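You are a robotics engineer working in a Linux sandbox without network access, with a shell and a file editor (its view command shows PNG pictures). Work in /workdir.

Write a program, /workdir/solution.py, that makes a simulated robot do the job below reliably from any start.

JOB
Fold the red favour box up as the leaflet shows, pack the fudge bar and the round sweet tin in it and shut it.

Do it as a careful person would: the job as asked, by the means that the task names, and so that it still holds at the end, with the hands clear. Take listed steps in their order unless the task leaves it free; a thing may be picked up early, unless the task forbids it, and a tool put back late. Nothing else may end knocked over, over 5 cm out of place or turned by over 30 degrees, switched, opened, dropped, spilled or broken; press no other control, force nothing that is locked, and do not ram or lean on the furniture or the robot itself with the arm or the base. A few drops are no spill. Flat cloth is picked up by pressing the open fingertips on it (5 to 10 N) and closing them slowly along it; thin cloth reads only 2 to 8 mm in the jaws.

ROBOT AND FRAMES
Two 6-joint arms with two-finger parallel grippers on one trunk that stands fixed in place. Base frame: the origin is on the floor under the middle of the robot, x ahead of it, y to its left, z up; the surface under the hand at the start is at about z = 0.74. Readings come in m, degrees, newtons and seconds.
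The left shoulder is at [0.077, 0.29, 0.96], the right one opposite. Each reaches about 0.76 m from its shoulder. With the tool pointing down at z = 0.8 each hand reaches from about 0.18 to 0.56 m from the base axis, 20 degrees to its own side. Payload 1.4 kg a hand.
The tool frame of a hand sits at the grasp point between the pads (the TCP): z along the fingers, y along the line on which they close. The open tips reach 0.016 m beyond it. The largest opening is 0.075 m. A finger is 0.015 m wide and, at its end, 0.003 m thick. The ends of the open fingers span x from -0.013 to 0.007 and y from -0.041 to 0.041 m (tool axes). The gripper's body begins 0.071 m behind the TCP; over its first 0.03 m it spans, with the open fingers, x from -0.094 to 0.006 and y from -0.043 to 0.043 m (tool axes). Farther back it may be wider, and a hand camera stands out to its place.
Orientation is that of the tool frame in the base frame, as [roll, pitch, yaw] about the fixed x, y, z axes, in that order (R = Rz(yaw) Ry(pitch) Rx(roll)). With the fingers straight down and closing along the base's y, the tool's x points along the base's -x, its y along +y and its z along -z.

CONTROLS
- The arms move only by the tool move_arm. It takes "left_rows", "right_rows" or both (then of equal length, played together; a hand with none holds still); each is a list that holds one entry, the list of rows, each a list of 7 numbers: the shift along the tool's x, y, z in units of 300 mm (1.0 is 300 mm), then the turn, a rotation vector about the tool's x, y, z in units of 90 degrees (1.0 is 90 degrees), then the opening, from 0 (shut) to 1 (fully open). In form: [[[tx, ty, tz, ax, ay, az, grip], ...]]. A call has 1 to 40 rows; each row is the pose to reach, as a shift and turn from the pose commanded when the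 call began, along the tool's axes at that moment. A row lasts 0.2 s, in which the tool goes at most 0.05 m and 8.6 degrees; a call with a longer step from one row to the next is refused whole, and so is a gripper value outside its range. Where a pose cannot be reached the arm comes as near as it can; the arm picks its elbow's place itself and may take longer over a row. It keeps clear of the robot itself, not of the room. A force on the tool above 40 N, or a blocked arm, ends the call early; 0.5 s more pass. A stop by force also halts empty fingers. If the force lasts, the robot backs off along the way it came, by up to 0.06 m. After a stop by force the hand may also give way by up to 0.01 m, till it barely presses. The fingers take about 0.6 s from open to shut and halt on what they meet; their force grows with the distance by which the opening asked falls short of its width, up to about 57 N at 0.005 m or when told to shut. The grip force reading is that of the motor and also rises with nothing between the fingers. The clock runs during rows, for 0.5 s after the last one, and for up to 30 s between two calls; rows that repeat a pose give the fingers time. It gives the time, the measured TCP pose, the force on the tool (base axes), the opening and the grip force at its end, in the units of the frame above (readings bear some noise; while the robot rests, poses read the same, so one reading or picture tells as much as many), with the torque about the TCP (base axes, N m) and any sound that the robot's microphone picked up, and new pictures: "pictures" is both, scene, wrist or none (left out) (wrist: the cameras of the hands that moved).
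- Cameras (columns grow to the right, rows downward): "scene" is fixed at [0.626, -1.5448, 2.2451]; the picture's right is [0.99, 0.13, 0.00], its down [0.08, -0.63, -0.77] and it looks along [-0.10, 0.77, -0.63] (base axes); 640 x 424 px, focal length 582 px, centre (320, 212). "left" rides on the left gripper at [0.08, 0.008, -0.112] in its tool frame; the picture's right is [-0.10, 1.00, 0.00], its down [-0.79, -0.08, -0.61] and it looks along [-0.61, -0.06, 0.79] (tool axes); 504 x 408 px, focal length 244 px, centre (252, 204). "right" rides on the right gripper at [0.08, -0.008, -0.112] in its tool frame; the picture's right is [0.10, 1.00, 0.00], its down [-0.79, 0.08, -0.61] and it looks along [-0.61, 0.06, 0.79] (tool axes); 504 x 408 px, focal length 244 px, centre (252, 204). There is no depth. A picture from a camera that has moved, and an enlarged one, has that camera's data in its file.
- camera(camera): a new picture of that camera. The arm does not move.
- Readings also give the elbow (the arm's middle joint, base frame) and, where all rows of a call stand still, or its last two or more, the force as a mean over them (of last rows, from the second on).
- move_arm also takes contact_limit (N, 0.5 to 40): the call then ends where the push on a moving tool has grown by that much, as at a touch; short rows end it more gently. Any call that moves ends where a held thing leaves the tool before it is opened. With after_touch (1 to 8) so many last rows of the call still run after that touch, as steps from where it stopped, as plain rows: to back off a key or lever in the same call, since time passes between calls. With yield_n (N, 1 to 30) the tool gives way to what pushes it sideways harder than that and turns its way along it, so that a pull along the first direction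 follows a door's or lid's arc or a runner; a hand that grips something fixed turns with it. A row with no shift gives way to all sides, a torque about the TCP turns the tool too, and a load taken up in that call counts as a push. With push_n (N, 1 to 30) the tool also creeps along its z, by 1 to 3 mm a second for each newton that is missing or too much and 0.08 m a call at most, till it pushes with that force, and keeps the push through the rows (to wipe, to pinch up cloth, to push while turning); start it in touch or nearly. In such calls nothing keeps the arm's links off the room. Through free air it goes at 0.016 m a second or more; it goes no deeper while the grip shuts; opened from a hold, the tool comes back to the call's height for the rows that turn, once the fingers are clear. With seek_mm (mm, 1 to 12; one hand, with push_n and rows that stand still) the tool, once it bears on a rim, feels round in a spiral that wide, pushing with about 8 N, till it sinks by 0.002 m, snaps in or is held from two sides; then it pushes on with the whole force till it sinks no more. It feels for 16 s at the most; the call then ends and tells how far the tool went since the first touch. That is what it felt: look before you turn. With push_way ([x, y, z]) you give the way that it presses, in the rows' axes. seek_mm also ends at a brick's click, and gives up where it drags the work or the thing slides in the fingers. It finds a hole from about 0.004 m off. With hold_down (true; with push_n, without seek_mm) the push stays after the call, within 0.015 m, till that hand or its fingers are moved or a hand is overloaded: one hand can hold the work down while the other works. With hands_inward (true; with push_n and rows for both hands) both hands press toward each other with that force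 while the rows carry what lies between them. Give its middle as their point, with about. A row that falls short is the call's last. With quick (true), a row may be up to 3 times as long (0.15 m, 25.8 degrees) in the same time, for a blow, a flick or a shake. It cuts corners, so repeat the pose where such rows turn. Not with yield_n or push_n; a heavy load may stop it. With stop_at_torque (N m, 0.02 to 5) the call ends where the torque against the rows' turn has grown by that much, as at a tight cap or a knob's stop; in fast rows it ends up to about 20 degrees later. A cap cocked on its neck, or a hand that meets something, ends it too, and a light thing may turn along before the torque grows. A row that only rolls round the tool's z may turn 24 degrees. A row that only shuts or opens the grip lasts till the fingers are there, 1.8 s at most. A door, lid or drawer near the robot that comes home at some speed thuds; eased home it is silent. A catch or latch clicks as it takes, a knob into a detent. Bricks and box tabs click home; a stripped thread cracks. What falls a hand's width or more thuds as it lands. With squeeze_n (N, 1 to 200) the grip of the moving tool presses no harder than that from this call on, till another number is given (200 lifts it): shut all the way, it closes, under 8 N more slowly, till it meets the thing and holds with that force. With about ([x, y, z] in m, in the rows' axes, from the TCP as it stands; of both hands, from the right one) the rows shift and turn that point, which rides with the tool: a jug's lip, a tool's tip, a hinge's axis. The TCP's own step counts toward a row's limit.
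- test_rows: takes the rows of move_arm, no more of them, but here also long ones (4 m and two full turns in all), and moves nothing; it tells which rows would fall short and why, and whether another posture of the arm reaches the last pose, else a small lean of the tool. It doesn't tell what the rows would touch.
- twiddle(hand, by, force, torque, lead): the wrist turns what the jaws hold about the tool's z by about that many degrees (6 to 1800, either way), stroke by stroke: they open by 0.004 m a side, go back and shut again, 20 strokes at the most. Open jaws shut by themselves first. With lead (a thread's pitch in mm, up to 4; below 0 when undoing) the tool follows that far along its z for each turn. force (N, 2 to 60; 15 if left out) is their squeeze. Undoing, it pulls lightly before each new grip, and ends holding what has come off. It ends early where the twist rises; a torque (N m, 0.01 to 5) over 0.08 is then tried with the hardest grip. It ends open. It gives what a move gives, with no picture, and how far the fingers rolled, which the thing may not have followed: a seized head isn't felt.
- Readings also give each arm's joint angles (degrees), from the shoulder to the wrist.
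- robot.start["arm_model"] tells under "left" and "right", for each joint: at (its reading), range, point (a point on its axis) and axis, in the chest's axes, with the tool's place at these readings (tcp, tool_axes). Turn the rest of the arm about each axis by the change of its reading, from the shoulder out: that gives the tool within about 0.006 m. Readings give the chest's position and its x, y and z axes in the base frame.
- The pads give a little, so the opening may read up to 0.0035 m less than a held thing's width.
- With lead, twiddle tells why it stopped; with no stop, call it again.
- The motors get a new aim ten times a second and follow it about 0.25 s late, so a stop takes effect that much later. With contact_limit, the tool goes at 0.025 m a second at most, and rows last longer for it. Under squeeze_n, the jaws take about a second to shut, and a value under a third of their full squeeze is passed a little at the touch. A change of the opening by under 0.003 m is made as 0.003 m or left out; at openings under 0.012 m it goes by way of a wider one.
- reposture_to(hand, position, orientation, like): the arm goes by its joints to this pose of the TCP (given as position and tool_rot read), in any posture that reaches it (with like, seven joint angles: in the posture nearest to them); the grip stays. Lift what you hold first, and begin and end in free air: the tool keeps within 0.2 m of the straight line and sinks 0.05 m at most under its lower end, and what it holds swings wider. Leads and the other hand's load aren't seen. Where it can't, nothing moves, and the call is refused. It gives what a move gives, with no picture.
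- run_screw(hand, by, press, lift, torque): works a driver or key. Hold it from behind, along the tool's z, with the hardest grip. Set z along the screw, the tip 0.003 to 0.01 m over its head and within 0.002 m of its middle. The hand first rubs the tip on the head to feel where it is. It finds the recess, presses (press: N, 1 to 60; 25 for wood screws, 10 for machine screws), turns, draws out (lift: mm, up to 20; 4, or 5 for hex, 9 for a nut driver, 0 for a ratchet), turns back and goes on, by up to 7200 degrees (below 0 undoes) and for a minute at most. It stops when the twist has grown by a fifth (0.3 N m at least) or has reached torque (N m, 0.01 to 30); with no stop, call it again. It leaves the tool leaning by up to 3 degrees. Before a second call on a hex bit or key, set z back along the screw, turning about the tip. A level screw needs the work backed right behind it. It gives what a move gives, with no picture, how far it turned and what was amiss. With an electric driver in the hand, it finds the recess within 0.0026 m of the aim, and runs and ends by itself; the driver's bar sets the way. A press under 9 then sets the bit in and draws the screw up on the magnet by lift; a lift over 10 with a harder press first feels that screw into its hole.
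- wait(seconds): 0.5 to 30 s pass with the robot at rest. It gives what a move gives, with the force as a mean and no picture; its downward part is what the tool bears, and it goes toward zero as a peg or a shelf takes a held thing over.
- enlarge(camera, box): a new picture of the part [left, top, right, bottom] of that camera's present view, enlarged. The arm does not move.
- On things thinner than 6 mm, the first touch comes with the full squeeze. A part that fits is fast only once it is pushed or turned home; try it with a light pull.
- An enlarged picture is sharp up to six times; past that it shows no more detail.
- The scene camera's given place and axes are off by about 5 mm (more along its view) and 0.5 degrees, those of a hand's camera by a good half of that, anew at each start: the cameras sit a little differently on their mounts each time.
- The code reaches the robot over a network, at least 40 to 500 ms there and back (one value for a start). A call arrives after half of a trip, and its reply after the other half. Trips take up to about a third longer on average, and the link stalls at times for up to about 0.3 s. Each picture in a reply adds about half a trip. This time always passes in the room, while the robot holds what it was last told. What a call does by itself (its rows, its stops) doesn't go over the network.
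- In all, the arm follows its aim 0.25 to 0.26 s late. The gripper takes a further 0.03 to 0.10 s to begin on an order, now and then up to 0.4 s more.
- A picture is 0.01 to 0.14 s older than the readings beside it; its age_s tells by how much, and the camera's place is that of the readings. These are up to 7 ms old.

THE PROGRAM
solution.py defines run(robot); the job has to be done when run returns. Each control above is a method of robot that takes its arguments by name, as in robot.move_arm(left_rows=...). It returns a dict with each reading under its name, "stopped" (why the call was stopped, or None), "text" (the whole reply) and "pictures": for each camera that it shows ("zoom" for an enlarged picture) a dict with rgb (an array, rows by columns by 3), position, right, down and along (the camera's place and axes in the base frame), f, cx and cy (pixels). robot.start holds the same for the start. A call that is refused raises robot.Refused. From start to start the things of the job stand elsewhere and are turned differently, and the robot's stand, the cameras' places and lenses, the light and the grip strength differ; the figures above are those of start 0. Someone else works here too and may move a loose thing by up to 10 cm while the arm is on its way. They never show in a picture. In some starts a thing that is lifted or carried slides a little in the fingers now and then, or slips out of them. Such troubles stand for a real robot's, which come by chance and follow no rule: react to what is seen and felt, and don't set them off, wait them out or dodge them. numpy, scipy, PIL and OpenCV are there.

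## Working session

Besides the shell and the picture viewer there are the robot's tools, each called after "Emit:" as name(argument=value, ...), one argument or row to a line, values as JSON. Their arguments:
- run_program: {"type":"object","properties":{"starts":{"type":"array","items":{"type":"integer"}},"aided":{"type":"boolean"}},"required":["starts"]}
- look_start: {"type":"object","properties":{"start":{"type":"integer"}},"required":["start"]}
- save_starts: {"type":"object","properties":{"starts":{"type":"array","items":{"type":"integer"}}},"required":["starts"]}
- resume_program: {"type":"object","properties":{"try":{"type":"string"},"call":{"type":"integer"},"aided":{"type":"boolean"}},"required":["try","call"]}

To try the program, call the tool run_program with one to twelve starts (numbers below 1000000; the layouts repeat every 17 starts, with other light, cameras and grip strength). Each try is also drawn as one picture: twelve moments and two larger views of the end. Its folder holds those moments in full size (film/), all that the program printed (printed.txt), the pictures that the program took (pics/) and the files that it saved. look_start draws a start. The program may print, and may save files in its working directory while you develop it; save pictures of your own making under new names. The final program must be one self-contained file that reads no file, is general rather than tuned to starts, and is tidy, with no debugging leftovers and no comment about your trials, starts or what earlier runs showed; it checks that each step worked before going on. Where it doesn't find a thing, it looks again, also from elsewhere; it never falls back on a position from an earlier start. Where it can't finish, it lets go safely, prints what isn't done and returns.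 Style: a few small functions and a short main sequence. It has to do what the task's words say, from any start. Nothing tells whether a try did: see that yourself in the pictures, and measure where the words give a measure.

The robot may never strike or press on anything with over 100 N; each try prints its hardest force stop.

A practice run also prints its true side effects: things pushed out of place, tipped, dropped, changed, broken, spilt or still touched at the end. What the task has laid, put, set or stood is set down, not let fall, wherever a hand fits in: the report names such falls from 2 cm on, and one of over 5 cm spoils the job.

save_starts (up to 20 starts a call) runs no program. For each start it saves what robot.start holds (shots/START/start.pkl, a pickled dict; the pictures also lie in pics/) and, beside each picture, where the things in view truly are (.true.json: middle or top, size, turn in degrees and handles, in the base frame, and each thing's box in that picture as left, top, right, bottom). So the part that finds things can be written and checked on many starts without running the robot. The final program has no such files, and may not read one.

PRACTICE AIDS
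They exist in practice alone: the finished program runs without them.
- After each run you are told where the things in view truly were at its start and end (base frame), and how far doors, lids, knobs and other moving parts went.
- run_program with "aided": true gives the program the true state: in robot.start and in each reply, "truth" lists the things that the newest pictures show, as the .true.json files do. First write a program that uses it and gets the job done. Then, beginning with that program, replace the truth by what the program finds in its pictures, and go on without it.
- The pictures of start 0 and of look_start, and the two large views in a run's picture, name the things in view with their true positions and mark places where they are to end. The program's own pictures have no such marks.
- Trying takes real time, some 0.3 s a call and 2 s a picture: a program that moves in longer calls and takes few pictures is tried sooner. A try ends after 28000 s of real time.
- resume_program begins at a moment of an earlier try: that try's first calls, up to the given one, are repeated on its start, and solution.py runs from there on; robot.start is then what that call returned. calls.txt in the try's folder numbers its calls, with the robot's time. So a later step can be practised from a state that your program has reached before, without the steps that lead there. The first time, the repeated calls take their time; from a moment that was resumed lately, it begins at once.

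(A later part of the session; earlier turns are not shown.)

View /workdir/pics/z.png

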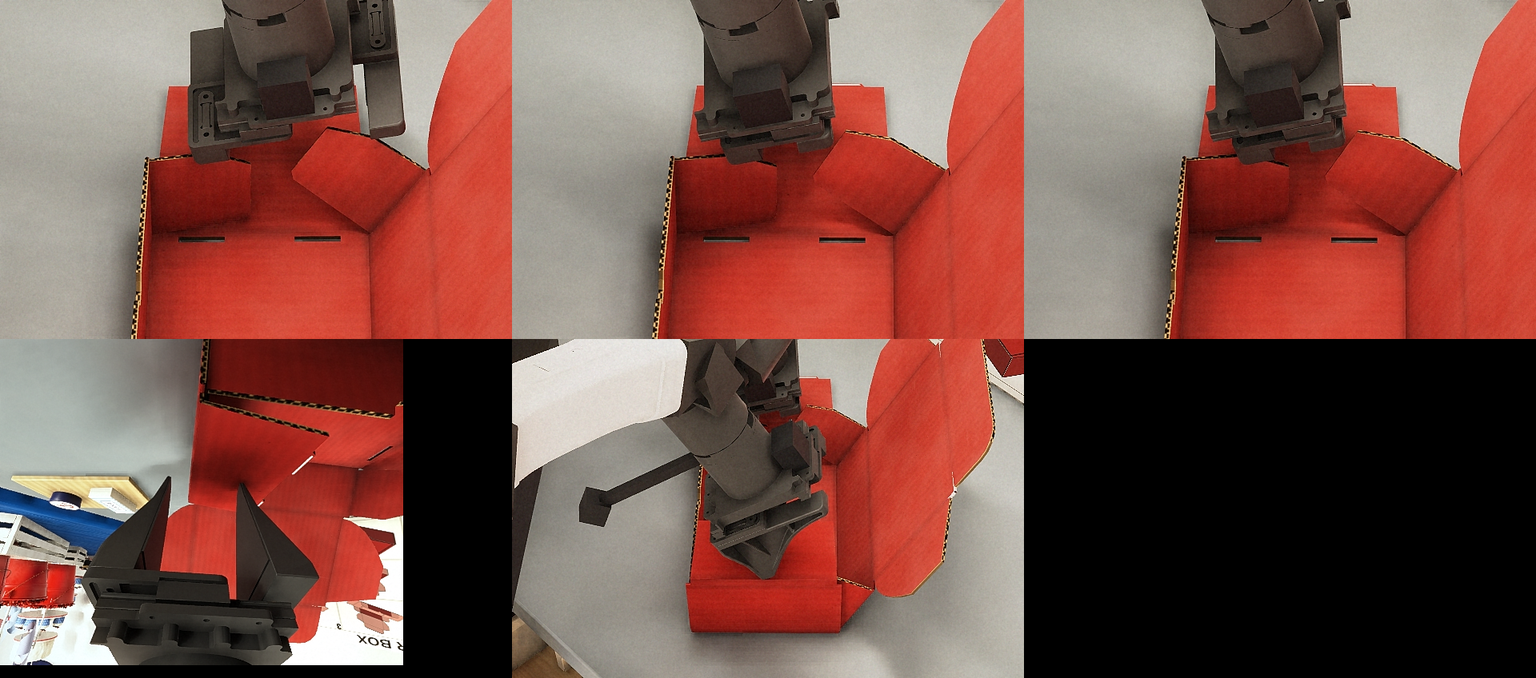

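```bash
cd /workdir/dev; cat >> exp.py <<'EOF'
def shoulder(b,side,s):
    rig=b.rig;sync(rig);B=rig.box
    def P(p): return B@hand_at(p,(s*sin(LEAN),sin(PITCH),-cos(LEAN)),s*X,SHOULDER)
    def spot(k): p=apply(inv(B)@rig.panels({'back wall':k})[f'{side} back ear'],(s*.1426,.1267,0));p[0]=s*.115;return p
    k=rig.tracker.angle('back wall')
    W=[(spot(k)+(0,.012,.02),(0,0,0)),(spot(k)+(0,.012,0),(0,-2,-6)),(spot((k+90)/2)+(0,.004,0),(0,-3,-10)),(spot(91)+(0,-.004,0),(0,-2,-14)),(spot(91)+(0,-.004,0),(0,-1,-25))]
    T=[P(w[0]) for w in W];F=[B[:3,:3]@w[1] for w in W]
    b.travel(T[0],jaws=0);b.trim()
    for i,j in((1,4),(4,5)): b.move(T[i:j],force=F[i:j],pace=.005,point=SHOULDER if j<5 else (-.06,0,0));show(b,'bars')
    zoom(rig,(s*.05,0,.06),.12,(-s*.25,-.1,.07));look(rig.other(b));show(b)
def st_sh(rig): rig.right.shift(.06*Z);off(rig.left);shoulder(rig.left,'left',-1)
def st_b1(rig): bars(rig.left,'left',-1)
EOF
python3 go.py local 15 sh,sr from=bars| tail -22;python3 go.py real 15 sh,sr from=bars@030
```

```text
  LIMIT right [128.3  88.8  53.6  -9.8  86.2 116.9]
32 bars l tip -205 42 8 err -1 6 1 F -1 2 11 w-1.8/48 [378 229 1 -90 0] l:-2 rbe:81 Lf-top/lfe=5 Lf+top/lbe=7 Lf-/liw=3 Lf-top/lbe=19 Lrails/llw=5 Lwrist/llw=6
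33 bars l tip -203 40 6 err 1 4 -1 F -1 3 12 w-1.8/48 [378 229 0 -90 0] lbe:78 llw:-2 Lwrist/llw=5 Lf+top/lbe=8
34  l tip -203 40 6 err 1 4 -1 F -1 3 12 w-1.8/48 [378 229 0 -90 0] Lwrist/llw=5 Lf+top/lbe=8
MARK sh 34 t=58 [378 229 0 -90 0] fw:67 bw:88 l:-3 rfe:74 rbe:83 row:35 lfe:74 lbe:78 llw:-2
plan right r
[[ 8  6  4  2  0  0  0  0  0]
 [ 3  1 -2 -4 -6 -5 -4 -4 -4]
 [ 5  8  9  9  8  9  9  9  9]]
  LIMIT right [116.5  58.6  53.6  -9.8  27.9  71.1]
36 4 r tip 103 1 82 err -1 -1 0 F 2 0 2 w69.9/1 [376 230 0 -91 0] fw:65 rfe:92 rbe:89 row:89 rwt:30 riw:34 lbe:80 Lwrist/llw=5 Lf+top/lbe=10 Rf+/riw=3
37 5 r tip 91 -1 71 err -3 -1 1 F 3 -1 5 w59.9/2 [376 230 -0 -91 0] rfe:94 row:90 rwt:23 riw:67 Lwrist/llw=5 Lf+top/lbe=9 Rf+/riw=6
38 6 r tip 86 -1 64 err -5 -1 14 F 7 -6 24 w49.7/3 [376 230 -0 -91 0] rfe:92 rwt:11 riw:87 Lwrist/llw=5 Lf+top/lbe=10 Rf+/riw=25
  STOP force [-10.  -5.  40.]
Failed: the right hand was stopped on its way
39  l tip -202 35 5 err 2 -1 -2 F -1 1 14 w-1.8/48 [376 230 0 -91 0] rfe:90 rwt:4 riw:95 Lwrist/llw=5 Lf+top/lbe=10 Rf+/riw=31 Rf-/row=14 Rf-/rwt=28
39  r tip 87 -1 64 err 0 0 0 F 4 -1 4 w39.6/18 [376 230 0 -91 0] 
 real 4s
resume try 030_start15 call 139
```

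Emit:
resume_program(
  try="030_start15",
  call=139,
  aided=true,
)

```text
start 15: the program ran to its end; ended at 331 s after 28 calls; force stops 0; side effects: favour right inner is still touched; picture: runs/031_start15/film.png
truly, at the start (base frame, m): red favour box middle [0.346, 0.249, 0.741], turned -38.0 degrees; fudge bar middle [0.623, -0.015, 0.758], turned -164.0 degrees; red favour box inside top [0.348, 0.252, 0.743], turned -38.0 degrees; round sweet tin middle [0.645, -0.118, 0.759], turned -168.0 degrees; water jug middle [0.531, -0.629, 0.865], turned 135.0 degrees; red favour box left outer wall middle [0.235, 0.335, 0.741], turned to 0.0 degrees (shut 90.0, open 0.0); red favour box front wall middle [0.286, 0.171, 0.741], turned to 0.0 degrees (shut 90.0, open 0.0); red favour box left front ear middle [0.18, 0.254, 0.741], turned to -0.0 degrees (shut 90.0, open 0.0); red favour box left wall top middle [0.206, 0.357, 0.741], turned to 0.0 degrees (shut 90.0, open 0.0); red favour box back wall middle [0.407, 0.327, 0.741], turned to -0.0 degrees (shut 90.0, open 0.0); red favour box left back ear middle [0.299, 0.409, 0.741], turned to 0.0 degrees (shut 90.0, open 0.0); red favour box left inner wall middle [0.178, 0.379, 0.741], turned to 0.0 degrees (shut 90.0, open 0.0); red favour box right outer wall middle [0.457, 0.163, 0.741], turned to 0.0 degrees (shut 90.0, open 0.0); red favour box right front ear middle [0.393, 0.089, 0.741], turned to -0.0 degrees (shut 90.0, open 0.0); red favour box right back ear middle [0.513, 0.244, 0.741], turned to 0.0 degrees (shut 90.0, open 0.0); red favour box lid middle [0.466, 0.404, 0.741], turned to 0.0 degrees (shut 90.0, open 0.0)
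truly, at the end (base frame, m): red favour box middle [0.386, 0.23, 0.741], turned -87.0 degrees; fudge bar middle [0.623, -0.015, 0.758], turned -164.0 degrees; red favour box inside top [0.39, 0.231, 0.743], turned -87.0 degrees; round sweet tin middle [0.645, -0.118, 0.759], turned -168.0 degrees; red favour box right inner wall middle [0.391, 0.126, 0.819], turned to 68.5 degrees (shut 90.0, open 0.0); red favour box right wall top middle [0.393, 0.096, 0.805], turned to 24.1 degrees (shut 90.0, open 0.0); red favour box left inner wall middle [0.376, 0.442, 0.742], turned to -0.0 degrees (shut 90.0, open 0.0); red favour box left wall top middle [0.378, 0.407, 0.742], turned to -0.0 degrees (shut 90.0, open 0.0); red favour box right front ear middle [0.347, 0.12, 0.779], turned to 82.7 degrees (shut 90.0, open 0.0); red favour box right outer wall middle [0.392, 0.109, 0.771], turned to 66.2 degrees (shut 90.0, open 0.0); red favour box left outer wall middle [0.38, 0.371, 0.742], turned to 0.2 degrees (shut 90.0, open 0.0); red favour box left back ear middle [0.433, 0.348, 0.781], turned to 69.9 degrees (shut 90.0, open 0.0); red favour box right back ear middle [0.443, 0.122, 0.781], turned to 79.0 degrees (shut 90.0, open 0.0); red favour box left front ear middle [0.336, 0.341, 0.778], turned to 74.1 degrees (shut 90.0, open 0.0); red favour box right lid wing middle [0.492, 0.122, 0.87], turned to 48.1 degrees (shut 90.0, open 0.0); red favour box front wall middle [0.313, 0.227, 0.773], turned to 77.1 degrees (shut 90.0, open 0.0)
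truly, parts that move: red favour box left outer wall turns from 90 (shut) to 0 (open) degrees: 0 at the start, 0 to 5.7 on the way, 0.2 at the end; red favour box front wall turns from 90 (shut) to 0 (open) degrees: 0 at the start, 0 to 77.2 on the way, 77.1 at the end; red favour box left front ear turns from 90 (shut) to 0 (open) degrees: -0 at the start, -0 to 75.9 on the way, 74.1 at the end; red favour box left wall top turns from 90 (shut) to 0 (open) degrees: 0 at the start, 0 to 0.9 on the way, -0 at the end; red favour box back wall turns from 90 (shut) to 0 (open) degrees: -0 at the start, -0 to 57.8 on the way, 57.8 at the end; red favour box left back ear turns from 90 (shut) to 0 (open) degrees: 0 at the start, 0 to 80.5 on the way, 69.9 at the end; red favour box left inner wall turns from 90 (shut) to 0 (open) degrees: 0 at the start, 0 to 0.2 on the way, -0 at the end; red favour box right outer wall turns from 90 (shut) to 0 (open) degrees: 0 at the start, 0 to 94.6 on the way, 66.2 at the end
```

```bash
cd /workdir/dev; W=170 ./last.sh 3 .8
```

```text
/workdir/runs/031_start15
  NOTE 144 the left forearm leant on something, up to 8 N
144 bars l tip -207 39 8 err -3 3 1 F 0 2 2 w0.0/38 [381 236 3 -90 1] rfe:75 rbe:77 llw:12 
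  NOTE 145 the left forearm leant on something, up to 13 N
145 bars l tip -206 38 6 err -2 2 -1 F -1 1 4 w0.0/39 [381 236 4 -90 2] 
147  l tip -206 38 6 err -2 2 -1 F -1 1 4 w0.0/39 [381 236 4 -90 2] 
MARK sh 147 t=311 [381 236 4 -90 2] fw:69 bw:58 rfe:75 rbe:77 row:40 lfe:75 lbe:73 low:2 llw:12
plan right r
[[ 7  6  4  4  2  0  0  0  0]
 [ 3  1  0 -2 -4 -5 -4 -4 -4]
 [ 7  8  9  9  9  9  9  9  9]]
  NOTE 148 the left forearm leant on something, up to 13 N
  NOTE 149 the left forearm leant on something, up to 12 N
150 4 r tip 114 -6 74 err 11 -7 -3 F 5 0 4 w69.4/0 [388 240 1 -87 0] rfe:107 rbe:120 row:95 rwt:32 riw:12 rlw:96 lbe:80 llw:18 
  NOTE 151 the left forearm leant on something, up to 5 N
152 5 r tip 101 -5 65 err 8 -6 1 F 10 -3 9 w58.6/0 [388 240 -0 -87 0] fw:74 rfe:103 rbe:122 rwt:44 riw:45 rlw:119 
  NOTE 153 the left forearm leant on something, up to 6 N
154 6 r tip 82 -2 53 err -10 -2 3 F 5 -2 7 w49.8/0 [388 240 -0 -87 0] rfe:94 rbe:98 row:91 rwt:24 riw:91 rlw:62 
  NOTE 155 the left forearm leant on something, up to 5 N
156 7 r tip 86 1 48 err -9 1 14 F 1 -5 23 w40.4/10 [388 240 -0 -87 0] rfe:91 rbe:90 rwt:20 riw:101 
  NOTE 157 the left forearm leant on something, up to 5 N
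158 8 r tip 90 -1 42 err -6 -1 16 F 3 -5 28 w36.5/42 [388 240 -0 -87 0] rfe:90 row:90 rwt:18 riw:108 
  NOTE 159 the left forearm leant on something, up to 5 N
160 9 r tip 92 1 42 err -13 1 18 F 2 -7 28 w33.4/38 [388 240 -0 -87 0] riw:110 rlw:51 
162 nipped r tip 94 0 41 err -11 0 17 F 4 -5 26 w29.5/40 [388 240 -0 -87 0] fw:76 rwt:20 rlw:49 
  NOTE 164 the left forearm leant on something, up to 6 N
165 free r tip 90 -15 92 err -3 0 -1 F 0 1 -1 w38.7/0 [387 225 11 -87 6] rfe:87 rbe:88 row:80 rwt:26 riw:78 lbe:70 low:6 
MARK sr 167 t=331 [386 230 -0 -87 0] fw:77 bw:58 rfe:83 rbe:79 row:66 rwt:24 riw:68 rlw:48 lfe:74 lbe:70 llw:12
```

View /workdir/pics/z.png

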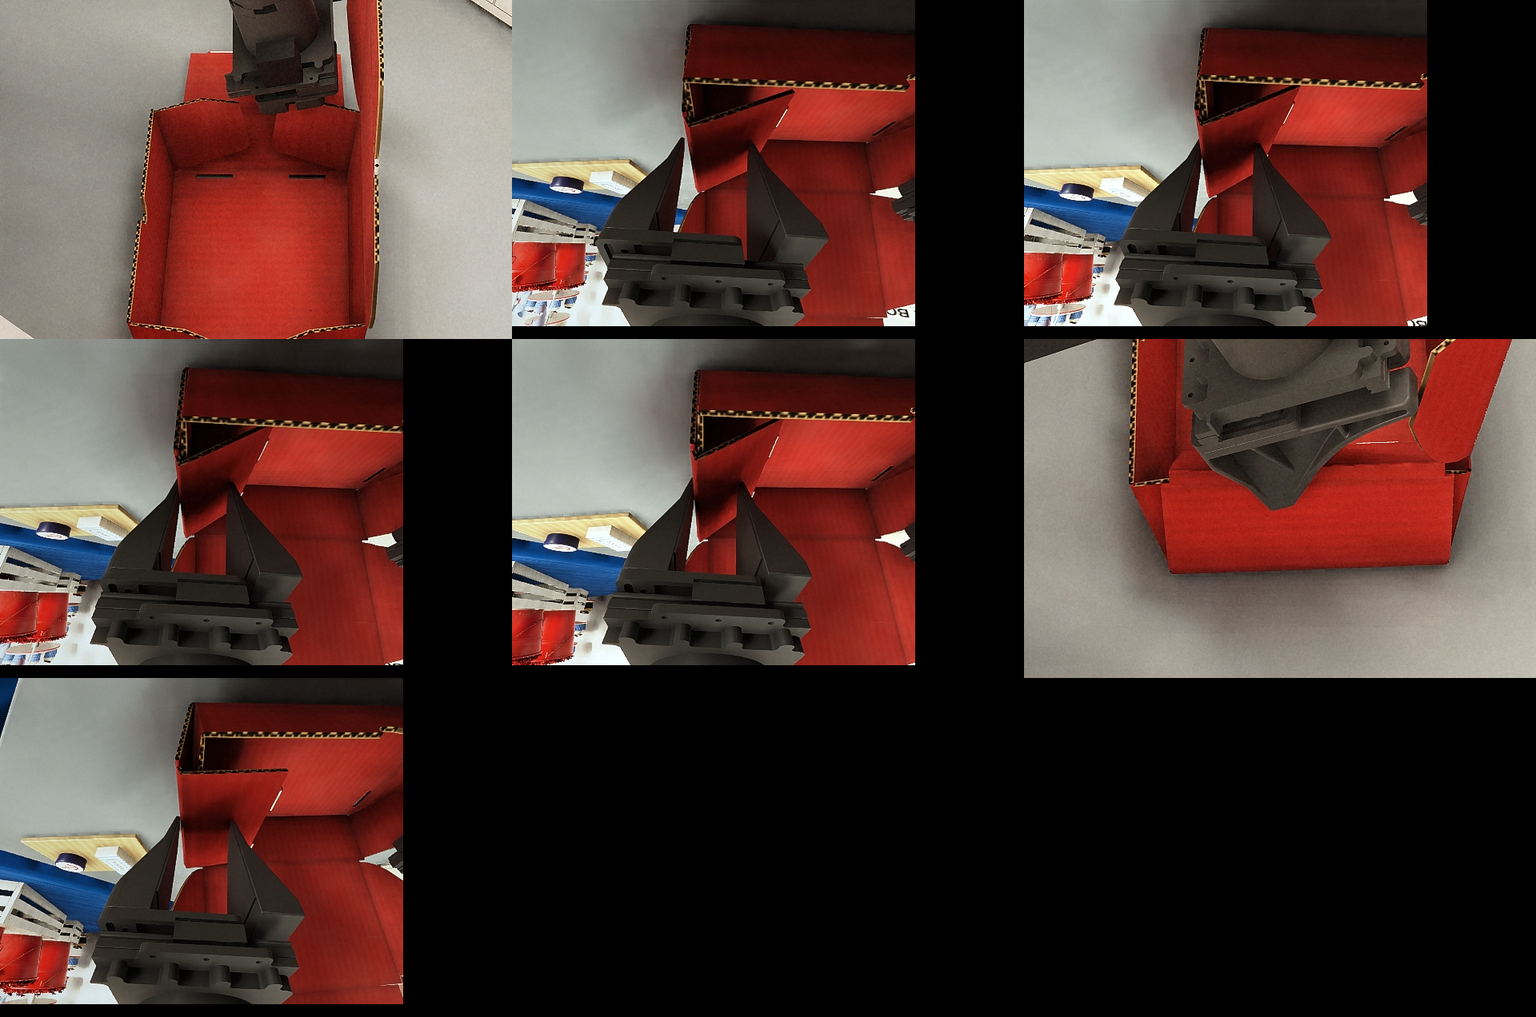

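```bash
cd /workdir/dev
python3 - <<'EOF'
s=open('exp.py').read()
i=s.index('def bars(');j=s.index('def st_w4')
s=s[:i]+'''def bars(b,side,s):
    rig=b.rig;sync(rig);B=rig.box
    def spot(end,k,n,up=0):
        e=1 if end=='back' else -1;c=f'{end} wall';p=apply(inv(B)@rig.panels({c:k})[f'{side} {end} ear'],(s*.148,e*.1237,0));r=unit((p-(0,e*.0665,0))*(0,1,1))
        return p+up*Z,-n*r+(n>0)*e*np.cross(X,r)*torque(rig,c,k)/.071
    def P(back,front):
        (p,f),(q,g)=back,front;d=(p-q)*(0,1,1);w=min(JAWS,norm(d)-.005);d=unit(d);sh=norm(f)/(norm(f)+norm(g)+1e-9)
        A=spin(X,bearing(d[2],d[1]))@hand_at((0,0,0),(-s*sin(LEAN),0,-cos(LEAN)),-s*X,(-.03,s*(w/2+.0025),-.011))
        return B@pose(p)@A,B[:3,:3]@(f+g),w,(-.03,s*w*(sh-.5),-.011)
    k,m=rig.tracker.angle('back wall'),rig.tracker.angle('front wall')
    def air(back): return P(back,(back[0]+(0,-.08,.016),0*Z))
    W1=[air(spot('back',*v)) for v in((k,0,.02),(k,0,.003),(k,8),((k+92)/2,8),(92,8))]
    hold=(spot('back',92,0)[0],np.array((0,1,-11)))
    W2=[P(hold,spot('front',*v)) for v in((m,0,.004),(m,6),((m+92)/2,7),(92,8))];W2.append((W2[-1][0],-26*Z,W2[-1][2],(-.03,0,-.011)))
    b.travel(W1[0][0]);b.trim()
    for W in(W1[1:],W2):
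        T,F,J,Q=zip(*W);b.move(T,force=F,jaws=J,point=Q,pace=.004);zoom(rig,(s*.05,0,.06),.13,(-s*.25,-.1,.07));show(b,'bars')
    look(rig.other(b));rig.call('camera',camera='scene');sync(rig)
LEAN=50
'''+s[j:]
open('exp.py','w').write(s)
EOF
python3 go.py local 15 bars,sr from=w4| tail -22
```

```text
21 bars l tip -77 -11 72 err 1 3 3 F -1 -2 11 w74.8/2 [380 230 -0 -90 0] fw:68 bw:87 rfe:75 rbe:82 row:38 lfe:74 lbe:75 llw:9 Lf-mid/lbe=11
22 bars l tip -79 -5 63 err -1 -5 1 F -4 -4 29 w41.1/6 [379 229 0 -91 0] fw:89 bw:81 l:2 rfe:84 rbe:74 row:34 lfe:76 Lf-mid/lbe=16 Lf-/lbe=2 Lf+/lfe=17
MARK bars 24 t=48 [379 229 0 -91 0] fw:89 bw:81 l:2 rfe:84 rbe:74 row:34 lfe:76 lbe:76 llw:9
plan right r
[[ 8  6  4  4  2  0  0  0  0]
 [ 3  1 -2 -2 -3 -5 -4 -4 -4]
 [ 5  8  9  9  9  9  9  9  9]]
26 4 r tip 104 2 76 err 1 0 -1 F 2 0 1 w69.9/1 [379 229 0 -91 0] fw:91 rfe:90 rbe:90 row:90 rwt:34 riw:26 lfe:73 low:2 Lf+/lfe=16 Lf-mid/lbe=19 Rf+/riw=3
27 5 r tip 89 1 64 err -4 0 1 F 2 0 2 w59.9/1 [379 229 -0 -91 0] rwt:51 riw:35 lbe:74 Lf+/lfe=14 Lf-mid/lbe=20 Rf+/riw=3
28 6 r tip 86 -1 49 err -5 -1 -1 F 1 0 3 w50.0/0 [379 229 -0 -91 0] bw:82 rwt:64 riw:50 Lf+/lfe=13 Lf-mid/lbe=19 Rf+/riw=3
29 7 r tip 92 -2 33 err -3 -2 -1 F -1 0 4 w38.0/0 [379 229 -0 -91 0] row:87 rwt:75 riw:64 Lf+/lfe=13 Lf-mid/lbe=19 Rf+/riw=5 Rf-/row=7
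30 8 r tip 97 -2 26 err 1 -2 0 F 1 0 6 w28.2/3 [379 229 -0 -91 0] riw:79 Lf+/lfe=14 Lf-mid/lbe=18 Rf+/riw=5 Rf-/row=5
31 9 r tip 104 -2 23 err -1 -2 -1 F 0 0 5 w10.4/4 [379 229 -0 -91 0] row:89 rwt:69 riw:109 lfe:71 Lf+/lfe=14 Lf-mid/lbe=18 Rf-/row=16 Rf+/riw=19 Lf+mid/lfe=0
33 nipped r tip 105 -2 23 err 0 -2 -1 F -1 0 5 w8.2/57 [379 229 -0 -91 0] riw:111 Lf+/lfe=15 Lf+mid/lfe=2 Lf-mid/lbe=17 Rf-/row=57 Rf+/riw=58
35 free r tip 105 -5 93 err 0 -1 0 F 0 0 0 w40.0/0 [379 229 0 -91 0] rbe:79 row:43 rwt:33 riw:55 Lf+/lfe=15 Lf+mid/lfe=2 Lf-mid/lbe=19 Rf-/row=57 Rf+/riw=58 Rf-/rwt=2
MARK sr 37 t=66 [379 229 -0 -91 0] fw:68 bw:46 l:-2 rfe:74 rbe:74 row:42 rwt:34 riw:55 lfe:72 lbe:73 llw:9
 real 5s
```

```bash
cd /workdir/dev; python3 - <<'EOF'
s=open('exp.py').read()
s=s.replace("(s*.148,e*.1237,0))","(s*.142,e*.1267,0))").replace("w=min(JAWS,norm(d)-.005)","w=min(JAWS,norm(d)-.006)").replace("s*(w/2+.0025),-.011","s*(w/2+.003),-.011")
open('exp.py','w').write(s)
EOF
python3 go.py local 15 bars from=w4| tail -22; python3 go.py real 15 bars,sr from=rr@029
```

```text
21 bars l tip -76 -6 74 err 0 4 2 F -1 -1 10 w74.9/1 [380 230 0 -90 0] fw:68 bw:86 rfe:75 rbe:82 row:38 lfe:74 lbe:75 llw:9 Lf-mid/lbe=11
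22 bars l tip -79 -1 65 err -3 -1 0 F -5 -2 29 w51.5/6 [379 230 0 -90 0] fw:86 bw:83 l:2 rfe:80 rbe:76 row:36 lfe:72 lbe:73 Lf-mid/lbe=17 Lf+mid/lfe=15
MARK bars 24 t=48 [379 230 0 -90 0] fw:86 bw:83 l:2 rfe:80 rbe:76 row:36 lfe:72 lbe:73 llw:9
 real 1s
resume try 029_start15 call 127
```

Emit:
resume_program(
  try="029_start15",
  call=127,
  aided=true,
)

```text
start 15: the program ran to its end; ended at 317 s after 17 calls; force stops 0; side effects: favour right side is still touched; favour right inner is still touched; favour left front ear is still touched; picture: runs/032_start15/film.png
truly, at the start (base frame, m): red favour box middle [0.346, 0.249, 0.741], turned -38.0 degrees; fudge bar middle [0.623, -0.015, 0.758], turned -164.0 degrees; red favour box inside top [0.348, 0.252, 0.743], turned -38.0 degrees; round sweet tin middle [0.645, -0.118, 0.759], turned -168.0 degrees; water jug middle [0.531, -0.629, 0.865], turned 135.0 degrees; red favour box left outer wall middle [0.235, 0.335, 0.741], turned to 0.0 degrees (shut 90.0, open 0.0); red favour box front wall middle [0.286, 0.171, 0.741], turned to 0.0 degrees (shut 90.0, open 0.0); red favour box left front ear middle [0.18, 0.254, 0.741], turned to -0.0 degrees (shut 90.0, open 0.0); red favour box left wall top middle [0.206, 0.357, 0.741], turned to 0.0 degrees (shut 90.0, open 0.0); red favour box back wall middle [0.407, 0.327, 0.741], turned to -0.0 degrees (shut 90.0, open 0.0); red favour box left back ear middle [0.299, 0.409, 0.741], turned to 0.0 degrees (shut 90.0, open 0.0); red favour box left inner wall middle [0.178, 0.379, 0.741], turned to 0.0 degrees (shut 90.0, open 0.0); red favour box right outer wall middle [0.457, 0.163, 0.741], turned to 0.0 degrees (shut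 90.0, open 0.0); red favour box right front ear middle [0.393, 0.089, 0.741], turned to -0.0 degrees (shut 90.0, open 0.0); red favour box right back ear middle [0.513, 0.244, 0.741], turned to 0.0 degrees (shut 90.0, open 0.0); red favour box lid middle [0.466, 0.404, 0.741], turned to 0.0 degrees (shut 90.0, open 0.0)
truly, at the end (base frame, m): red favour box middle [0.375, 0.236, 0.741], turned -89.0 degrees; fudge bar middle [0.623, -0.015, 0.758], turned -164.0 degrees; red favour box inside top [0.379, 0.236, 0.743], turned -89.0 degrees; round sweet tin middle [0.645, -0.118, 0.759], turned -168.0 degrees; red favour box right inner wall middle [0.377, 0.156, 0.79], turned to 97.6 degrees (shut 90.0, open 0.0); red favour box right wall top middle [0.377, 0.131, 0.809], turned to 36.0 degrees (shut 90.0, open 0.0); red favour box right outer wall middle [0.377, 0.128, 0.774], turned to 90.4 degrees (shut 90.0, open 0.0); red favour box right front ear middle [0.337, 0.131, 0.776], turned to 90.0 degrees (shut 90.0, open 0.0); red favour box right back ear middle [0.421, 0.133, 0.778], turned to 92.2 degrees (shut 90.0, open 0.0); red favour box left front ear middle [0.332, 0.349, 0.775], turned to 73.2 degrees (shut 90.0, open 0.0); red favour box left back ear middle [0.418, 0.351, 0.778], turned to 72.2 degrees (shut 90.0, open 0.0); red favour box left outer wall middle [0.373, 0.377, 0.742], turned to 0.4 degrees (shut 90.0, open 0.0); red favour box left lid wing middle [0.463, 0.359, 0.871], turned to 11.9 degrees (shut 90.0, open 0.0); red favour box front wall middle [0.306, 0.235, 0.774], turned to 84.4 degrees (shut 90.0, open 0.0); red favour box left wall top middle [0.372, 0.413, 0.742], turned to 0.8 degrees (shut 90.0, open 0.0); red favour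 box back wall middle [0.449, 0.238, 0.773], turned to 77.9 degrees (shut 90.0, open 0.0)
truly, parts that move: red favour box left outer wall turns from 90 (shut) to 0 (open) degrees: 0 at the start, 0 to 0.5 on the way, 0.4 at the end; red favour box front wall turns from 90 (shut) to 0 (open) degrees: 0 at the start, 0 to 84.4 on the way, 84.4 at the end; red favour box left front ear turns from 90 (shut) to 0 (open) degrees: -0 at the start, -0 to 74.5 on the way, 73.2 at the end; red favour box left wall top turns from 90 (shut) to 0 (open) degrees: 0 at the start, 0 to 0.9 on the way, 0.8 at the end; red favour box back wall turns from 90 (shut) to 0 (open) degrees: -0 at the start, -0 to 77.9 on the way, 77.9 at the end; red favour box left back ear turns from 90 (shut) to 0 (open) degrees: 0 at the start, 0 to 77.5 on the way, 72.2 at the end; red favour box left inner wall turns from 90 (shut) to 0 (open) degrees: 0 at the start, 0 to 0 on the way, 0 at the end; red favour box right outer wall turns from 90 (shut) to 0 (open) degrees: 0 at the start, 0 to 91.5 on the way, 90.4 at the end
```

```bash
cd /workdir/dev; W=170 ./last.sh 4 .7
```

```text
/workdir/runs/032_start15
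131 bars l tip -77 -11 72 err -1 -1 -1 F -1 1 4 w74.8/0 [376 237 -0 -89 0] rbe:84 row:39 lbe:78 llw:12 
133 bars l tip -78 -7 62 err -2 -7 -3 F -1 -2 19 w50.8/0 [375 237 1 -89 0] fw:83 bw:77 rfe:78 rbe:74 lbe:74 
MARK bars 135 t=304 [375 236 1 -89 0] fw:83 bw:77 rfe:78 rbe:74 row:39 lfe:74 lbe:73 llw:12
plan right r
[[ 7  6  4  3  2  0  0  0  0]
 [ 1  1  0 -2 -4 -5 -4 -4 -4]
 [ 7  8  9  9  9  9  9  9  9]]
138 4 r tip 101 2 78 err -2 1 1 F 4 -3 2 w70.6/0 [375 236 -0 -89 0] rfe:93 rbe:95 row:91 rwt:45 riw:13 
140 5 r tip 89 1 65 err -4 0 2 F 6 -2 4 w59.4/0 [375 236 -0 -89 0] rfe:103 rbe:100 rwt:57 riw:30 
142 6 r tip 83 0 50 err -9 0 -1 F 4 -1 3 w49.1/1 [375 236 -0 -89 0] rfe:90 rbe:92 rwt:44 riw:76 
  NOTE 143 stopped in row 2 (right hand): the held thing left the tool; the commanded pose is now the measured one
<run_path>.Failed: the right hand was stopped on its way
143  l tip -78 -4 65 err 0 -5 1 F -1 -1 3 w51.4/0 [375 236 -0 -89 0] rwt:36 riw:98 
143  r tip 89 3 45 err 0 0 0 F 2 -1 6 w36.5/2 [375 236 -0 -89 0] 
```

```bash
cd /workdir/dev; python3 - <<'EOF'
s=open('src/c_motion.py').read()
i=s.index("        for first in range(1, len(steps), 40):");j=s.index("    def shift(self")
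s=s[:i]+'''        del steps[0]
        while steps:
            rows = [np.r_[D[:3, 3] / 0.3, turn_of(D) / 90, np.clip(width / JAWS, 0, 1)].tolist()
                    for T, width in steps[:40] for D in [inv(self.command) @ T]]
            reply = self.rig.call("move_arm", **{self.hand + "_rows": [rows]}, **options)
            lost = re.search(r"row (\\d+).*left the tool", reply["text"])
            if lost:
                self.command, steps = self.reading(), steps[min(int(lost[1]), len(steps) - 1):]
            elif reply["stopped"] or "approached as far" in reply["text"]:
                self.restart(self.reading())
                raise Failed(f"the {self.hand} hand was stopped on its way")
            else:
                self.command, steps = steps[len(rows) - 1][0], steps[len(rows):]

'''+s[j:]
open('src/c_motion.py','w').write(s)
s=open('src/a_geom.py').read().replace("from collections import","import re\nfrom collections import");open('src/a_geom.py','w').write(s)
s=open('exp.py').read()
s=s.replace("W2.append((W2[-1][0],-26*Z,W2[-1][2],(-.03,0,-.011)))","W2.append((W2[-1][0],-26*Z,W2[-1][2],(-.03,0,-.011)));W3=[(W2[-1][0],-28*Z,w,(-.03,0,-.011)) for w in np.linspace(W2[-1][2],.024,6)]")
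s=s.replace("for W in(W1[1:],W2):\n        T,F,J,Q=zip(*W);b.move(T,force=F,jaws=J,point=Q,pace=.004)","for W in(W1[1:],W2,W3):\n        T,F,J,Q=zip(*W);b.move(T,force=F,jaws=J,point=Q,pace=.004,squeeze_n=8 if W is W3 else 200);rig.other(b).shoot()")
s=s.replace("(k,8),((k+92)/2,8),(92,8))]","(k,10),((k+92)/2,12),(95,12))]")
open('exp.py','w').write(s)
EOF
python3 go.py local 15 bars from=w4| tail -22; python3 go.py real 15 bars,sr from=rr@029
```

```text
22 bars l tip -76 -7 73 err 0 6 3 F -1 -3 15 w74.8/3 [380 230 0 -90 0] fw:68 bw:88 rfe:75 rbe:83 row:38 lfe:74 lbe:74 llw:9 Lf-mid/lbe=15
24 bars l tip -79 0 64 err -3 0 0 F -5 -2 29 w51.5/6 [380 230 0 -90 0] fw:85 bw:83 rfe:79 rbe:76 row:36 lfe:72 Lf-mid/lbe=17 Lf+mid/lfe=15
26 bars l tip -84 2 54 err -8 2 -11 F -5 -1 22 w23.5/6 [380 230 8 -90 4] bw:91 rbe:87 row:32 lfe:70 lbe:72 low:4 Lf+mid/lfe=15 Lf-mid/lbe=19
MARK bars 28 t=50 [380 230 8 -90 4] fw:86 bw:91 rfe:79 rbe:87 row:32 lfe:70 lbe:72 low:4 llw:9
 real 2s
resume try 029_start15 call 127
```

Emit:
resume_program(
  try="029_start15",
  call=127,
  aided=true,
)

```text
start 15: the program ran to its end; ended at 319 s after 22 calls; force stops 1, the hardest at 40 N; side effects: favour right inner is still touched; favour left front ear is still touched; picture: runs/033_start15/film.png
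truly, at the start (base frame, m): red favour box middle [0.346, 0.249, 0.741], turned -38.0 degrees; fudge bar middle [0.623, -0.015, 0.758], turned -164.0 degrees; red favour box inside top [0.348, 0.252, 0.743], turned -38.0 degrees; round sweet tin middle [0.645, -0.118, 0.759], turned -168.0 degrees; water jug middle [0.531, -0.629, 0.865], turned 135.0 degrees; red favour box left outer wall middle [0.235, 0.335, 0.741], turned to 0.0 degrees (shut 90.0, open 0.0); red favour box front wall middle [0.286, 0.171, 0.741], turned to 0.0 degrees (shut 90.0, open 0.0); red favour box left front ear middle [0.18, 0.254, 0.741], turned to -0.0 degrees (shut 90.0, open 0.0); red favour box left wall top middle [0.206, 0.357, 0.741], turned to 0.0 degrees (shut 90.0, open 0.0); red favour box back wall middle [0.407, 0.327, 0.741], turned to -0.0 degrees (shut 90.0, open 0.0); red favour box left back ear middle [0.299, 0.409, 0.741], turned to 0.0 degrees (shut 90.0, open 0.0); red favour box left inner wall middle [0.178, 0.379, 0.741], turned to 0.0 degrees (shut 90.0, open 0.0); red favour box right outer wall middle [0.457, 0.163, 0.741], turned to 0.0 degrees (shut 90.0, open 0.0); red favour box right front ear middle [0.393, 0.089, 0.741], turned to -0.0 degrees (shut 90.0, open 0.0); red favour box right back ear middle [0.513, 0.244, 0.741], turned to 0.0 degrees (shut 90.0, open 0.0); red favour box lid middle [0.466, 0.404, 0.741], turned to 0.0 degrees (shut 90.0, open 0.0)
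truly, at the end (base frame, m): red favour box middle [0.375, 0.236, 0.741], turned -89.0 degrees; fudge bar middle [0.623, -0.015, 0.758], turned -164.0 degrees; red favour box inside top [0.379, 0.236, 0.743], turned -89.0 degrees; round sweet tin middle [0.645, -0.118, 0.759], turned -168.0 degrees; red favour box right inner wall middle [0.377, 0.161, 0.814], turned to 84.7 degrees (shut 90.0, open 0.0); red favour box right wall top middle [0.378, 0.129, 0.81], turned to 4.3 degrees (shut 90.0, open 0.0); red favour box left front ear middle [0.336, 0.349, 0.772], turned to 73.6 degrees (shut 90.0, open 0.0); red favour box right outer wall middle [0.378, 0.128, 0.774], turned to 90.4 degrees (shut 90.0, open 0.0); red favour box right front ear middle [0.342, 0.131, 0.772], turned to 90.1 degrees (shut 90.0, open 0.0); red favour box right back ear middle [0.43, 0.133, 0.783], turned to 90.8 degrees (shut 90.0, open 0.0); red favour box left back ear middle [0.427, 0.351, 0.782], turned to 73.0 degrees (shut 90.0, open 0.0); red favour box left outer wall middle [0.373, 0.377, 0.742], turned to 0.2 degrees (shut 90.0, open 0.0); red favour box front wall middle [0.31, 0.235, 0.774], turned to 92.0 degrees (shut 90.0, open 0.0); red favour box left wall top middle [0.372, 0.413, 0.742], turned to 0.8 degrees (shut 90.0, open 0.0); red favour box back wall middle [0.456, 0.238, 0.771], turned to 64.8 degrees (shut 90.0, open 0.0); red favour box right lid wing middle [0.501, 0.117, 0.86], turned to -0.3 degrees (shut 90.0, open 0.0)
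truly, parts that move: red favour box left outer wall turns from 90 (shut) to 0 (open) degrees: 0 at the start, 0 to 0.5 on the way, 0.2 at the end; red favour box front wall turns from 90 (shut) to 0 (open) degrees: 0 at the start, 0 to 92 on the way, 92 at the end; red favour box left front ear turns from 90 (shut) to 0 (open) degrees: -0 at the start, -0 to 74.5 on the way, 73.6 at the end; red favour box left wall top turns from 90 (shut) to 0 (open) degrees: 0 at the start, 0 to 0.9 on the way, 0.8 at the end; red favour box back wall turns from 90 (shut) to 0 (open) degrees: -0 at the start, -0 to 79.6 on the way, 64.8 at the end; red favour box left back ear turns from 90 (shut) to 0 (open) degrees: 0 at the start, 0 to 74.6 on the way, 73 at the end; red favour box left inner wall turns from 90 (shut) to 0 (open) degrees: 0 at the start, 0 to 0 on the way, 0 at the end; red favour box right outer wall turns from 90 (shut) to 0 (open) degrees: 0 at the start, 0 to 90.4 on the way, 90.4 at the end
```

```bash
cd /workdir/dev; W=170 ./last.sh 4 .7
```

```text
/workdir/runs/033_start15
132 bars l tip -77 -12 70 err -1 1 -1 F -2 0 6 w74.6/0 [376 237 -0 -89 0] rbe:86 row:40 lbe:75 llw:10 
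135 bars l tip -78 -6 61 err -2 -7 -3 F -2 1 17 w50.8/0 [374 236 -0 -89 0] fw:85 bw:80 rfe:80 rbe:74 llw:12 
138 bars l tip -79 -11 57 err -2 -11 -7 F 0 -2 16 w24.9/1 [375 236 1 -89 0] fw:92 bw:67 rfe:88 lbe:73 
MARK bars 140 t=307 [375 236 1 -89 0] fw:92 bw:67 rfe:88 rbe:74 row:38 lfe:73 lbe:73 llw:12
plan right r
[[ 7  6  4  3  2  0  0  0  0]
 [ 1  1  0 -2 -4 -5 -4 -4 -4]
 [ 7  8  9  9  9  9  9  9  9]]
143 4 r tip 103 2 77 err 0 1 1 F 2 2 4 w70.2/0 [375 236 -0 -89 0] bw:64 rfe:90 rbe:94 row:90 rwt:23 riw:40 
145 5 r tip 96 1 69 err 3 0 5 F 7 0 16 w59.2/0 [375 236 -0 -89 0] rbe:91 rwt:6 riw:81 
147 6 r tip 94 0 67 err 2 0 17 F 10 -7 27 w49.6/0 [375 236 -0 -89 0] rwt:4 riw:85 
  NOTE 148 stopped in row 2 (right hand): the force on the tool passed its limit at 40 N (the readings are from after the stop); the commanded pose is now the measured on
<run_path>.Failed: the right hand was stopped on its way
148  l tip -78 -9 60 err -1 -11 -4 F 0 -1 1 w24.8/0 [375 236 -0 -89 0] 
148  r tip 89 4 73 err 0 0 0 F 3 -2 15 w37.7/0 [375 236 -0 -89 0] 
```

```bash
cd /workdir/dev; python3 -c "
from util import *
d='/workdir/runs/033_start15/'
montage([d+'z1.png',d+'z2.png',d+'z3.png'],3,'/workdir/pics/z.png',.9)"
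```

```text
(no output)
```

View /workdir/pics/z.png

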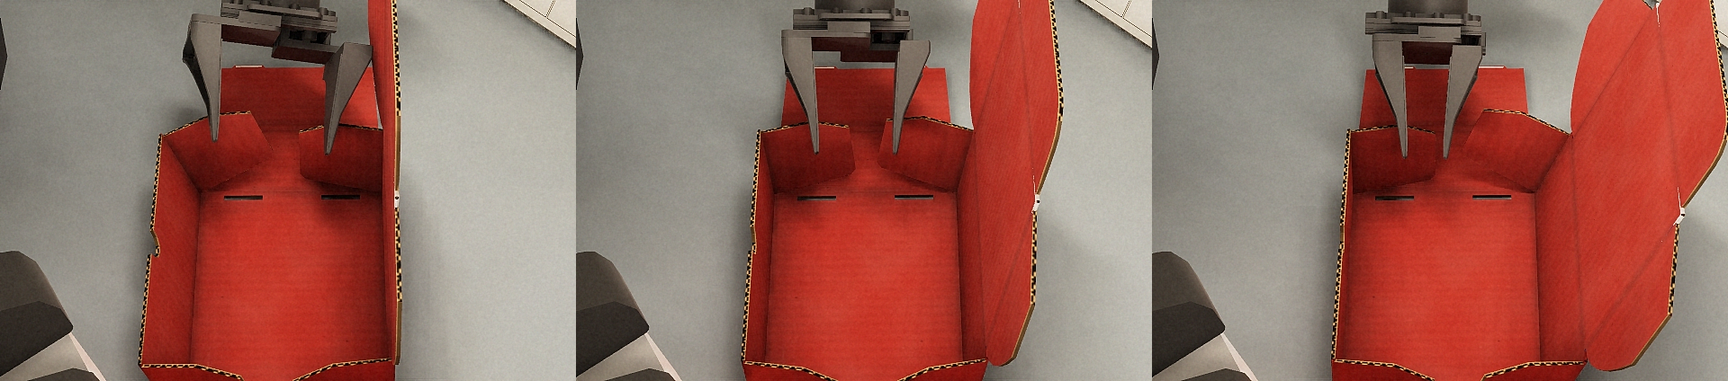

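```bash
cd /workdir/dev; python3 - <<'EOF'
s=open('exp.py').read()
i=s.index('def bars(');j=s.index('def st_w4')
s=s[:i]+'''def bars(b,side,s):
    rig=b.rig;sync(rig);B=rig.box
    def spot(end,k,n,up=0,d=.027):
        e=1 if end=='back' else -1;c=f'{end} wall';p=apply(inv(B)@rig.panels({c:k})[f'{side} {end} ear'],(s*(.105+d),e*.1275,0));r=unit((p-(0,e*.0665,0))*(0,1,1))
        return p+up*Z,-n*r+(n>0)*e*np.cross(X,r)*torque(rig,c,k)/.068
    def P(back,front):
        (p,f),(q,g)=back,front;d=(p-q)*(0,1,1);w=min(JAWS,norm(d)-.006);d=unit(d);sh=norm(f)/(norm(f)+norm(g)+1e-9)
        A=spin(X,bearing(d[2],d[1]))@hand_at((0,0,0),(-s*sin(LEAN),0,-cos(LEAN)),-s*X,(-.03,s*(w/2+.003),-.011))
        return B@pose(p)@A,B[:3,:3]@(f+g),w,(-.03,s*w*(sh-.5),-.011)
    k,m=rig.tracker.angle('back wall'),rig.tracker.angle('front wall')
    def air(back): return P(back,(back[0]+(0,-.08,.016),0*Z))
    def air0(front): return P((front[0]+(0,.0785,.02),0*Z),front)
    W0=[air0(spot('front',*v)) for v in((m,0,.02),(m,0,.003),(m,10),(95,12),(85,0,.002),(80,0,.02))]
    W1=[air(spot('back',*v)) for v in((k,0,.02),(k,0,.003),(k,10),((k+92)/2,12),(93,14))];m=78
    hold=(spot('back',92,0)[0],np.array((0,2,-15)))
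    W2=[P(hold,spot('front',*v,d=.034)) for v in((m,0,.004),(m,9),((m+92)/2,11),(93,12))];W2.append((W2[-1][0],-30*Z,W2[-1][2],(-.03,0,-.011)))
    b.travel(W0[0][0]);b.trim()
    for W in(W0[1:],W1,W2):
        T,F,J,Q=zip(*W);b.move(T,force=F,jaws=J,point=Q,pace=.005);rig.other(b).shoot();zoom(rig,(s*.05,0,.06),.13,(-s*.25,-.1,.07));show(b,'bars')
    look(rig.other(b));sync(rig);rig.tracker.state[6:8]=90
LEAN=50
'''+s[j:]
open('exp.py','w').write(s)
EOF
python3 go.py local 15 bars from=w4| tail -22; python3 go.py real 15 bars,sr from=rr@029
```

```text
22 bars l tip -73 -15 98 err -1 -1 -2 F 0 0 0 w75.0/0 [383 228 -0 -91 0] fw:69 bw:50 rfe:75 rbe:74 row:38 lfe:74 lbe:73 llw:9 Lf+/lfe=13 Lf+mid/lfe=1
24 bars l tip -74 3 74 err -1 4 1 F -1 -2 16 w74.8/2 [383 228 0 -91 0] bw:87 rbe:82 row:37 lbe:71 Lf-mid/lbe=16
26 bars l tip -78 13 65 err -5 9 -1 F -7 1 34 w62.8/5 [383 228 1 -91 1] fw:87 bw:83 rfe:81 rbe:77 lfe:70 lbe:63 Lf-mid/lbe=20 Lf+mid/lfe=22
MARK bars 27 t=56 [383 228 1 -91 1] fw:87 bw:83 rfe:81 rbe:77 row:36 lfe:70 lbe:63 llw:9
 real 2s
resume try 029_start15 call 127
```

Emit:
resume_program(
  try="029_start15",
  call=127,
  aided=true,
)

```text
start 15: the program ran to its end; ended at 333 s after 32 calls; force stops 0; side effects: none; picture: runs/034_start15/film.png
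truly, at the start (base frame, m): red favour box middle [0.346, 0.249, 0.741], turned -38.0 degrees; fudge bar middle [0.623, -0.015, 0.758], turned -164.0 degrees; red favour box inside top [0.348, 0.252, 0.743], turned -38.0 degrees; round sweet tin middle [0.645, -0.118, 0.759], turned -168.0 degrees; water jug middle [0.531, -0.629, 0.865], turned 135.0 degrees; red favour box left outer wall middle [0.235, 0.335, 0.741], turned to 0.0 degrees (shut 90.0, open 0.0); red favour box front wall middle [0.286, 0.171, 0.741], turned to 0.0 degrees (shut 90.0, open 0.0); red favour box left front ear middle [0.18, 0.254, 0.741], turned to -0.0 degrees (shut 90.0, open 0.0); red favour box left wall top middle [0.206, 0.357, 0.741], turned to 0.0 degrees (shut 90.0, open 0.0); red favour box back wall middle [0.407, 0.327, 0.741], turned to -0.0 degrees (shut 90.0, open 0.0); red favour box left back ear middle [0.299, 0.409, 0.741], turned to 0.0 degrees (shut 90.0, open 0.0); red favour box left inner wall middle [0.178, 0.379, 0.741], turned to 0.0 degrees (shut 90.0, open 0.0); red favour box right outer wall middle [0.457, 0.163, 0.741], turned to 0.0 degrees (shut 90.0, open 0.0); red favour box right front ear middle [0.393, 0.089, 0.741], turned to -0.0 degrees (shut 90.0, open 0.0); red favour box right back ear middle [0.513, 0.244, 0.741], turned to 0.0 degrees (shut 90.0, open 0.0); red favour box lid middle [0.466, 0.404, 0.741], turned to 0.0 degrees (shut 90.0, open 0.0)
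truly, at the end (base frame, m): red favour box middle [0.375, 0.235, 0.741], turned -89.0 degrees; fudge bar middle [0.623, -0.015, 0.758], turned -164.0 degrees; red favour box inside top [0.379, 0.235, 0.743], turned -89.0 degrees; round sweet tin middle [0.645, -0.118, 0.759], turned -168.0 degrees; red favour box right wall top middle [0.377, 0.13, 0.808], turned to 69.4 degrees (shut 90.0, open 0.0); red favour box right inner wall middle [0.377, 0.134, 0.777], turned to 109.2 degrees (shut 90.0, open 0.0); red favour box right outer wall middle [0.377, 0.127, 0.774], turned to 89.9 degrees (shut 90.0, open 0.0); red favour box left lid wing middle [0.44, 0.358, 0.873], turned to 11.1 degrees (shut 90.0, open 0.0); red favour box right front ear middle [0.339, 0.129, 0.774], turned to 89.6 degrees (shut 90.0, open 0.0); red favour box left back ear middle [0.412, 0.35, 0.774], turned to 73.0 degrees (shut 90.0, open 0.0); red favour box left front ear middle [0.334, 0.347, 0.774], turned to 74.7 degrees (shut 90.0, open 0.0); red favour box right lid wing middle [0.45, 0.115, 0.873], turned to -0.3 degrees (shut 90.0, open 0.0); red favour box right back ear middle [0.415, 0.131, 0.774], turned to 89.6 degrees (shut 90.0, open 0.0); red favour box left outer wall middle [0.372, 0.376, 0.742], turned to 0.4 degrees (shut 90.0, open 0.0); red favour box lid middle [0.447, 0.237, 0.871], turned to -0.6 degrees (shut 90.0, open 0.0); red favour box left wall top middle [0.371, 0.412, 0.742], turned to 0.7 degrees (shut 90.0, open 0.0)
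truly, parts that move: red favour box left outer wall turns from 90 (shut) to 0 (open) degrees: 0 at the start, 0 to 1 on the way, 0.4 at the end; red favour box front wall turns from 90 (shut) to 0 (open) degrees: 0 at the start, 0 to 89.1 on the way, 89.1 at the end; red favour box left front ear turns from 90 (shut) to 0 (open) degrees: -0 at the start, -0 to 75.1 on the way, 74.7 at the end; red favour box left wall top turns from 90 (shut) to 0 (open) degrees: 0 at the start, 0 to 0.9 on the way, 0.7 at the end; red favour box back wall turns from 90 (shut) to 0 (open) degrees: -0 at the start, -0 to 89.7 on the way, 88.1 at the end; red favour box left back ear turns from 90 (shut) to 0 (open) degrees: 0 at the start, 0 to 76.6 on the way, 73 at the end; red favour box left inner wall turns from 90 (shut) to 0 (open) degrees: 0 at the start, 0 to 0 on the way, 0 at the end; red favour box right outer wall turns from 90 (shut) to 0 (open) degrees: 0 at the start, 0 to 90.4 on the way, 89.9 at the end
```

```bash
cd /workdir/dev; W=170 ./last.sh 4 .7
```

```text
/workdir/runs/034_start15
132 bars l tip -72 -16 98 err 0 -2 -2 F -1 2 -2 w75.0/0 [375 235 -0 -88 0] fw:80 row:41 
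135 bars l tip -74 0 70 err -1 1 -3 F -2 0 9 w74.7/0 [375 235 1 -88 0] bw:88 l:-3 rbe:83 row:39 lbe:77 llw:2 
138 bars l tip -76 -1 60 err -2 -5 -5 F 0 0 21 w62.4/0 [374 235 1 -88 0] fw:88 bw:90 rfe:84 rbe:86 lbe:75 llw:11 
MARK bars 139 t=312 [374 235 1 -88 0] fw:88 bw:90 l:-3 rfe:84 rbe:86 row:39 lfe:75 lbe:75 llw:11
plan right r
[[ 7  6  5  4  2  0  0  0  0]
 [ 1 -1 -3 -5 -6 -6 -4 -4 -4]
 [ 7  8  8  8  8  8  9  9  9]]
142 4 r tip 106 -2 73 err 3 -4 -4 F 3 -1 2 w70.4/0 [374 235 1 -88 0] l:-2 rfe:90 rbe:90 row:90 rwt:53 riw:12 
144 5 r tip 84 -1 65 err -9 -2 1 F 4 -3 2 w60.2/0 [374 235 -0 -88 0] rwt:78 riw:10 
146 6 r tip 81 -2 49 err -10 -2 -1 F 3 -1 2 w49.5/2 [374 235 -0 -88 0] rwt:100 riw:15 
148 7 r tip 90 3 34 err -5 3 0 F 3 -2 4 w35.4/1 [374 235 -0 -88 0] riw:42 
150 8 r tip 93 -1 23 err -3 -1 -3 F 4 -1 3 w28.1/1 [374 235 -0 -88 0] riw:60 
152 9 r tip 101 0 24 err -4 0 0 F -2 2 8 w11.3/16 [374 235 -0 -88 0] rwt:69 riw:107 lfe:73 
154 nipped r tip 103 0 24 err -2 0 0 F 0 -1 5 w8.5/50 [374 235 -0 -88 0] bw:88 rwt:72 riw:108 lfe:75 
157 free r tip 104 -4 93 err -1 -1 0 F -5 3 0 w39.5/0 [374 235 1 -88 0] rwt:69 
MARK sr 159 t=333 [375 235 -0 -89 0] fw:89 bw:88 rfe:90 rbe:90 row:90 rwt:69 riw:109 lfe:75 lbe:73 llw:11
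```

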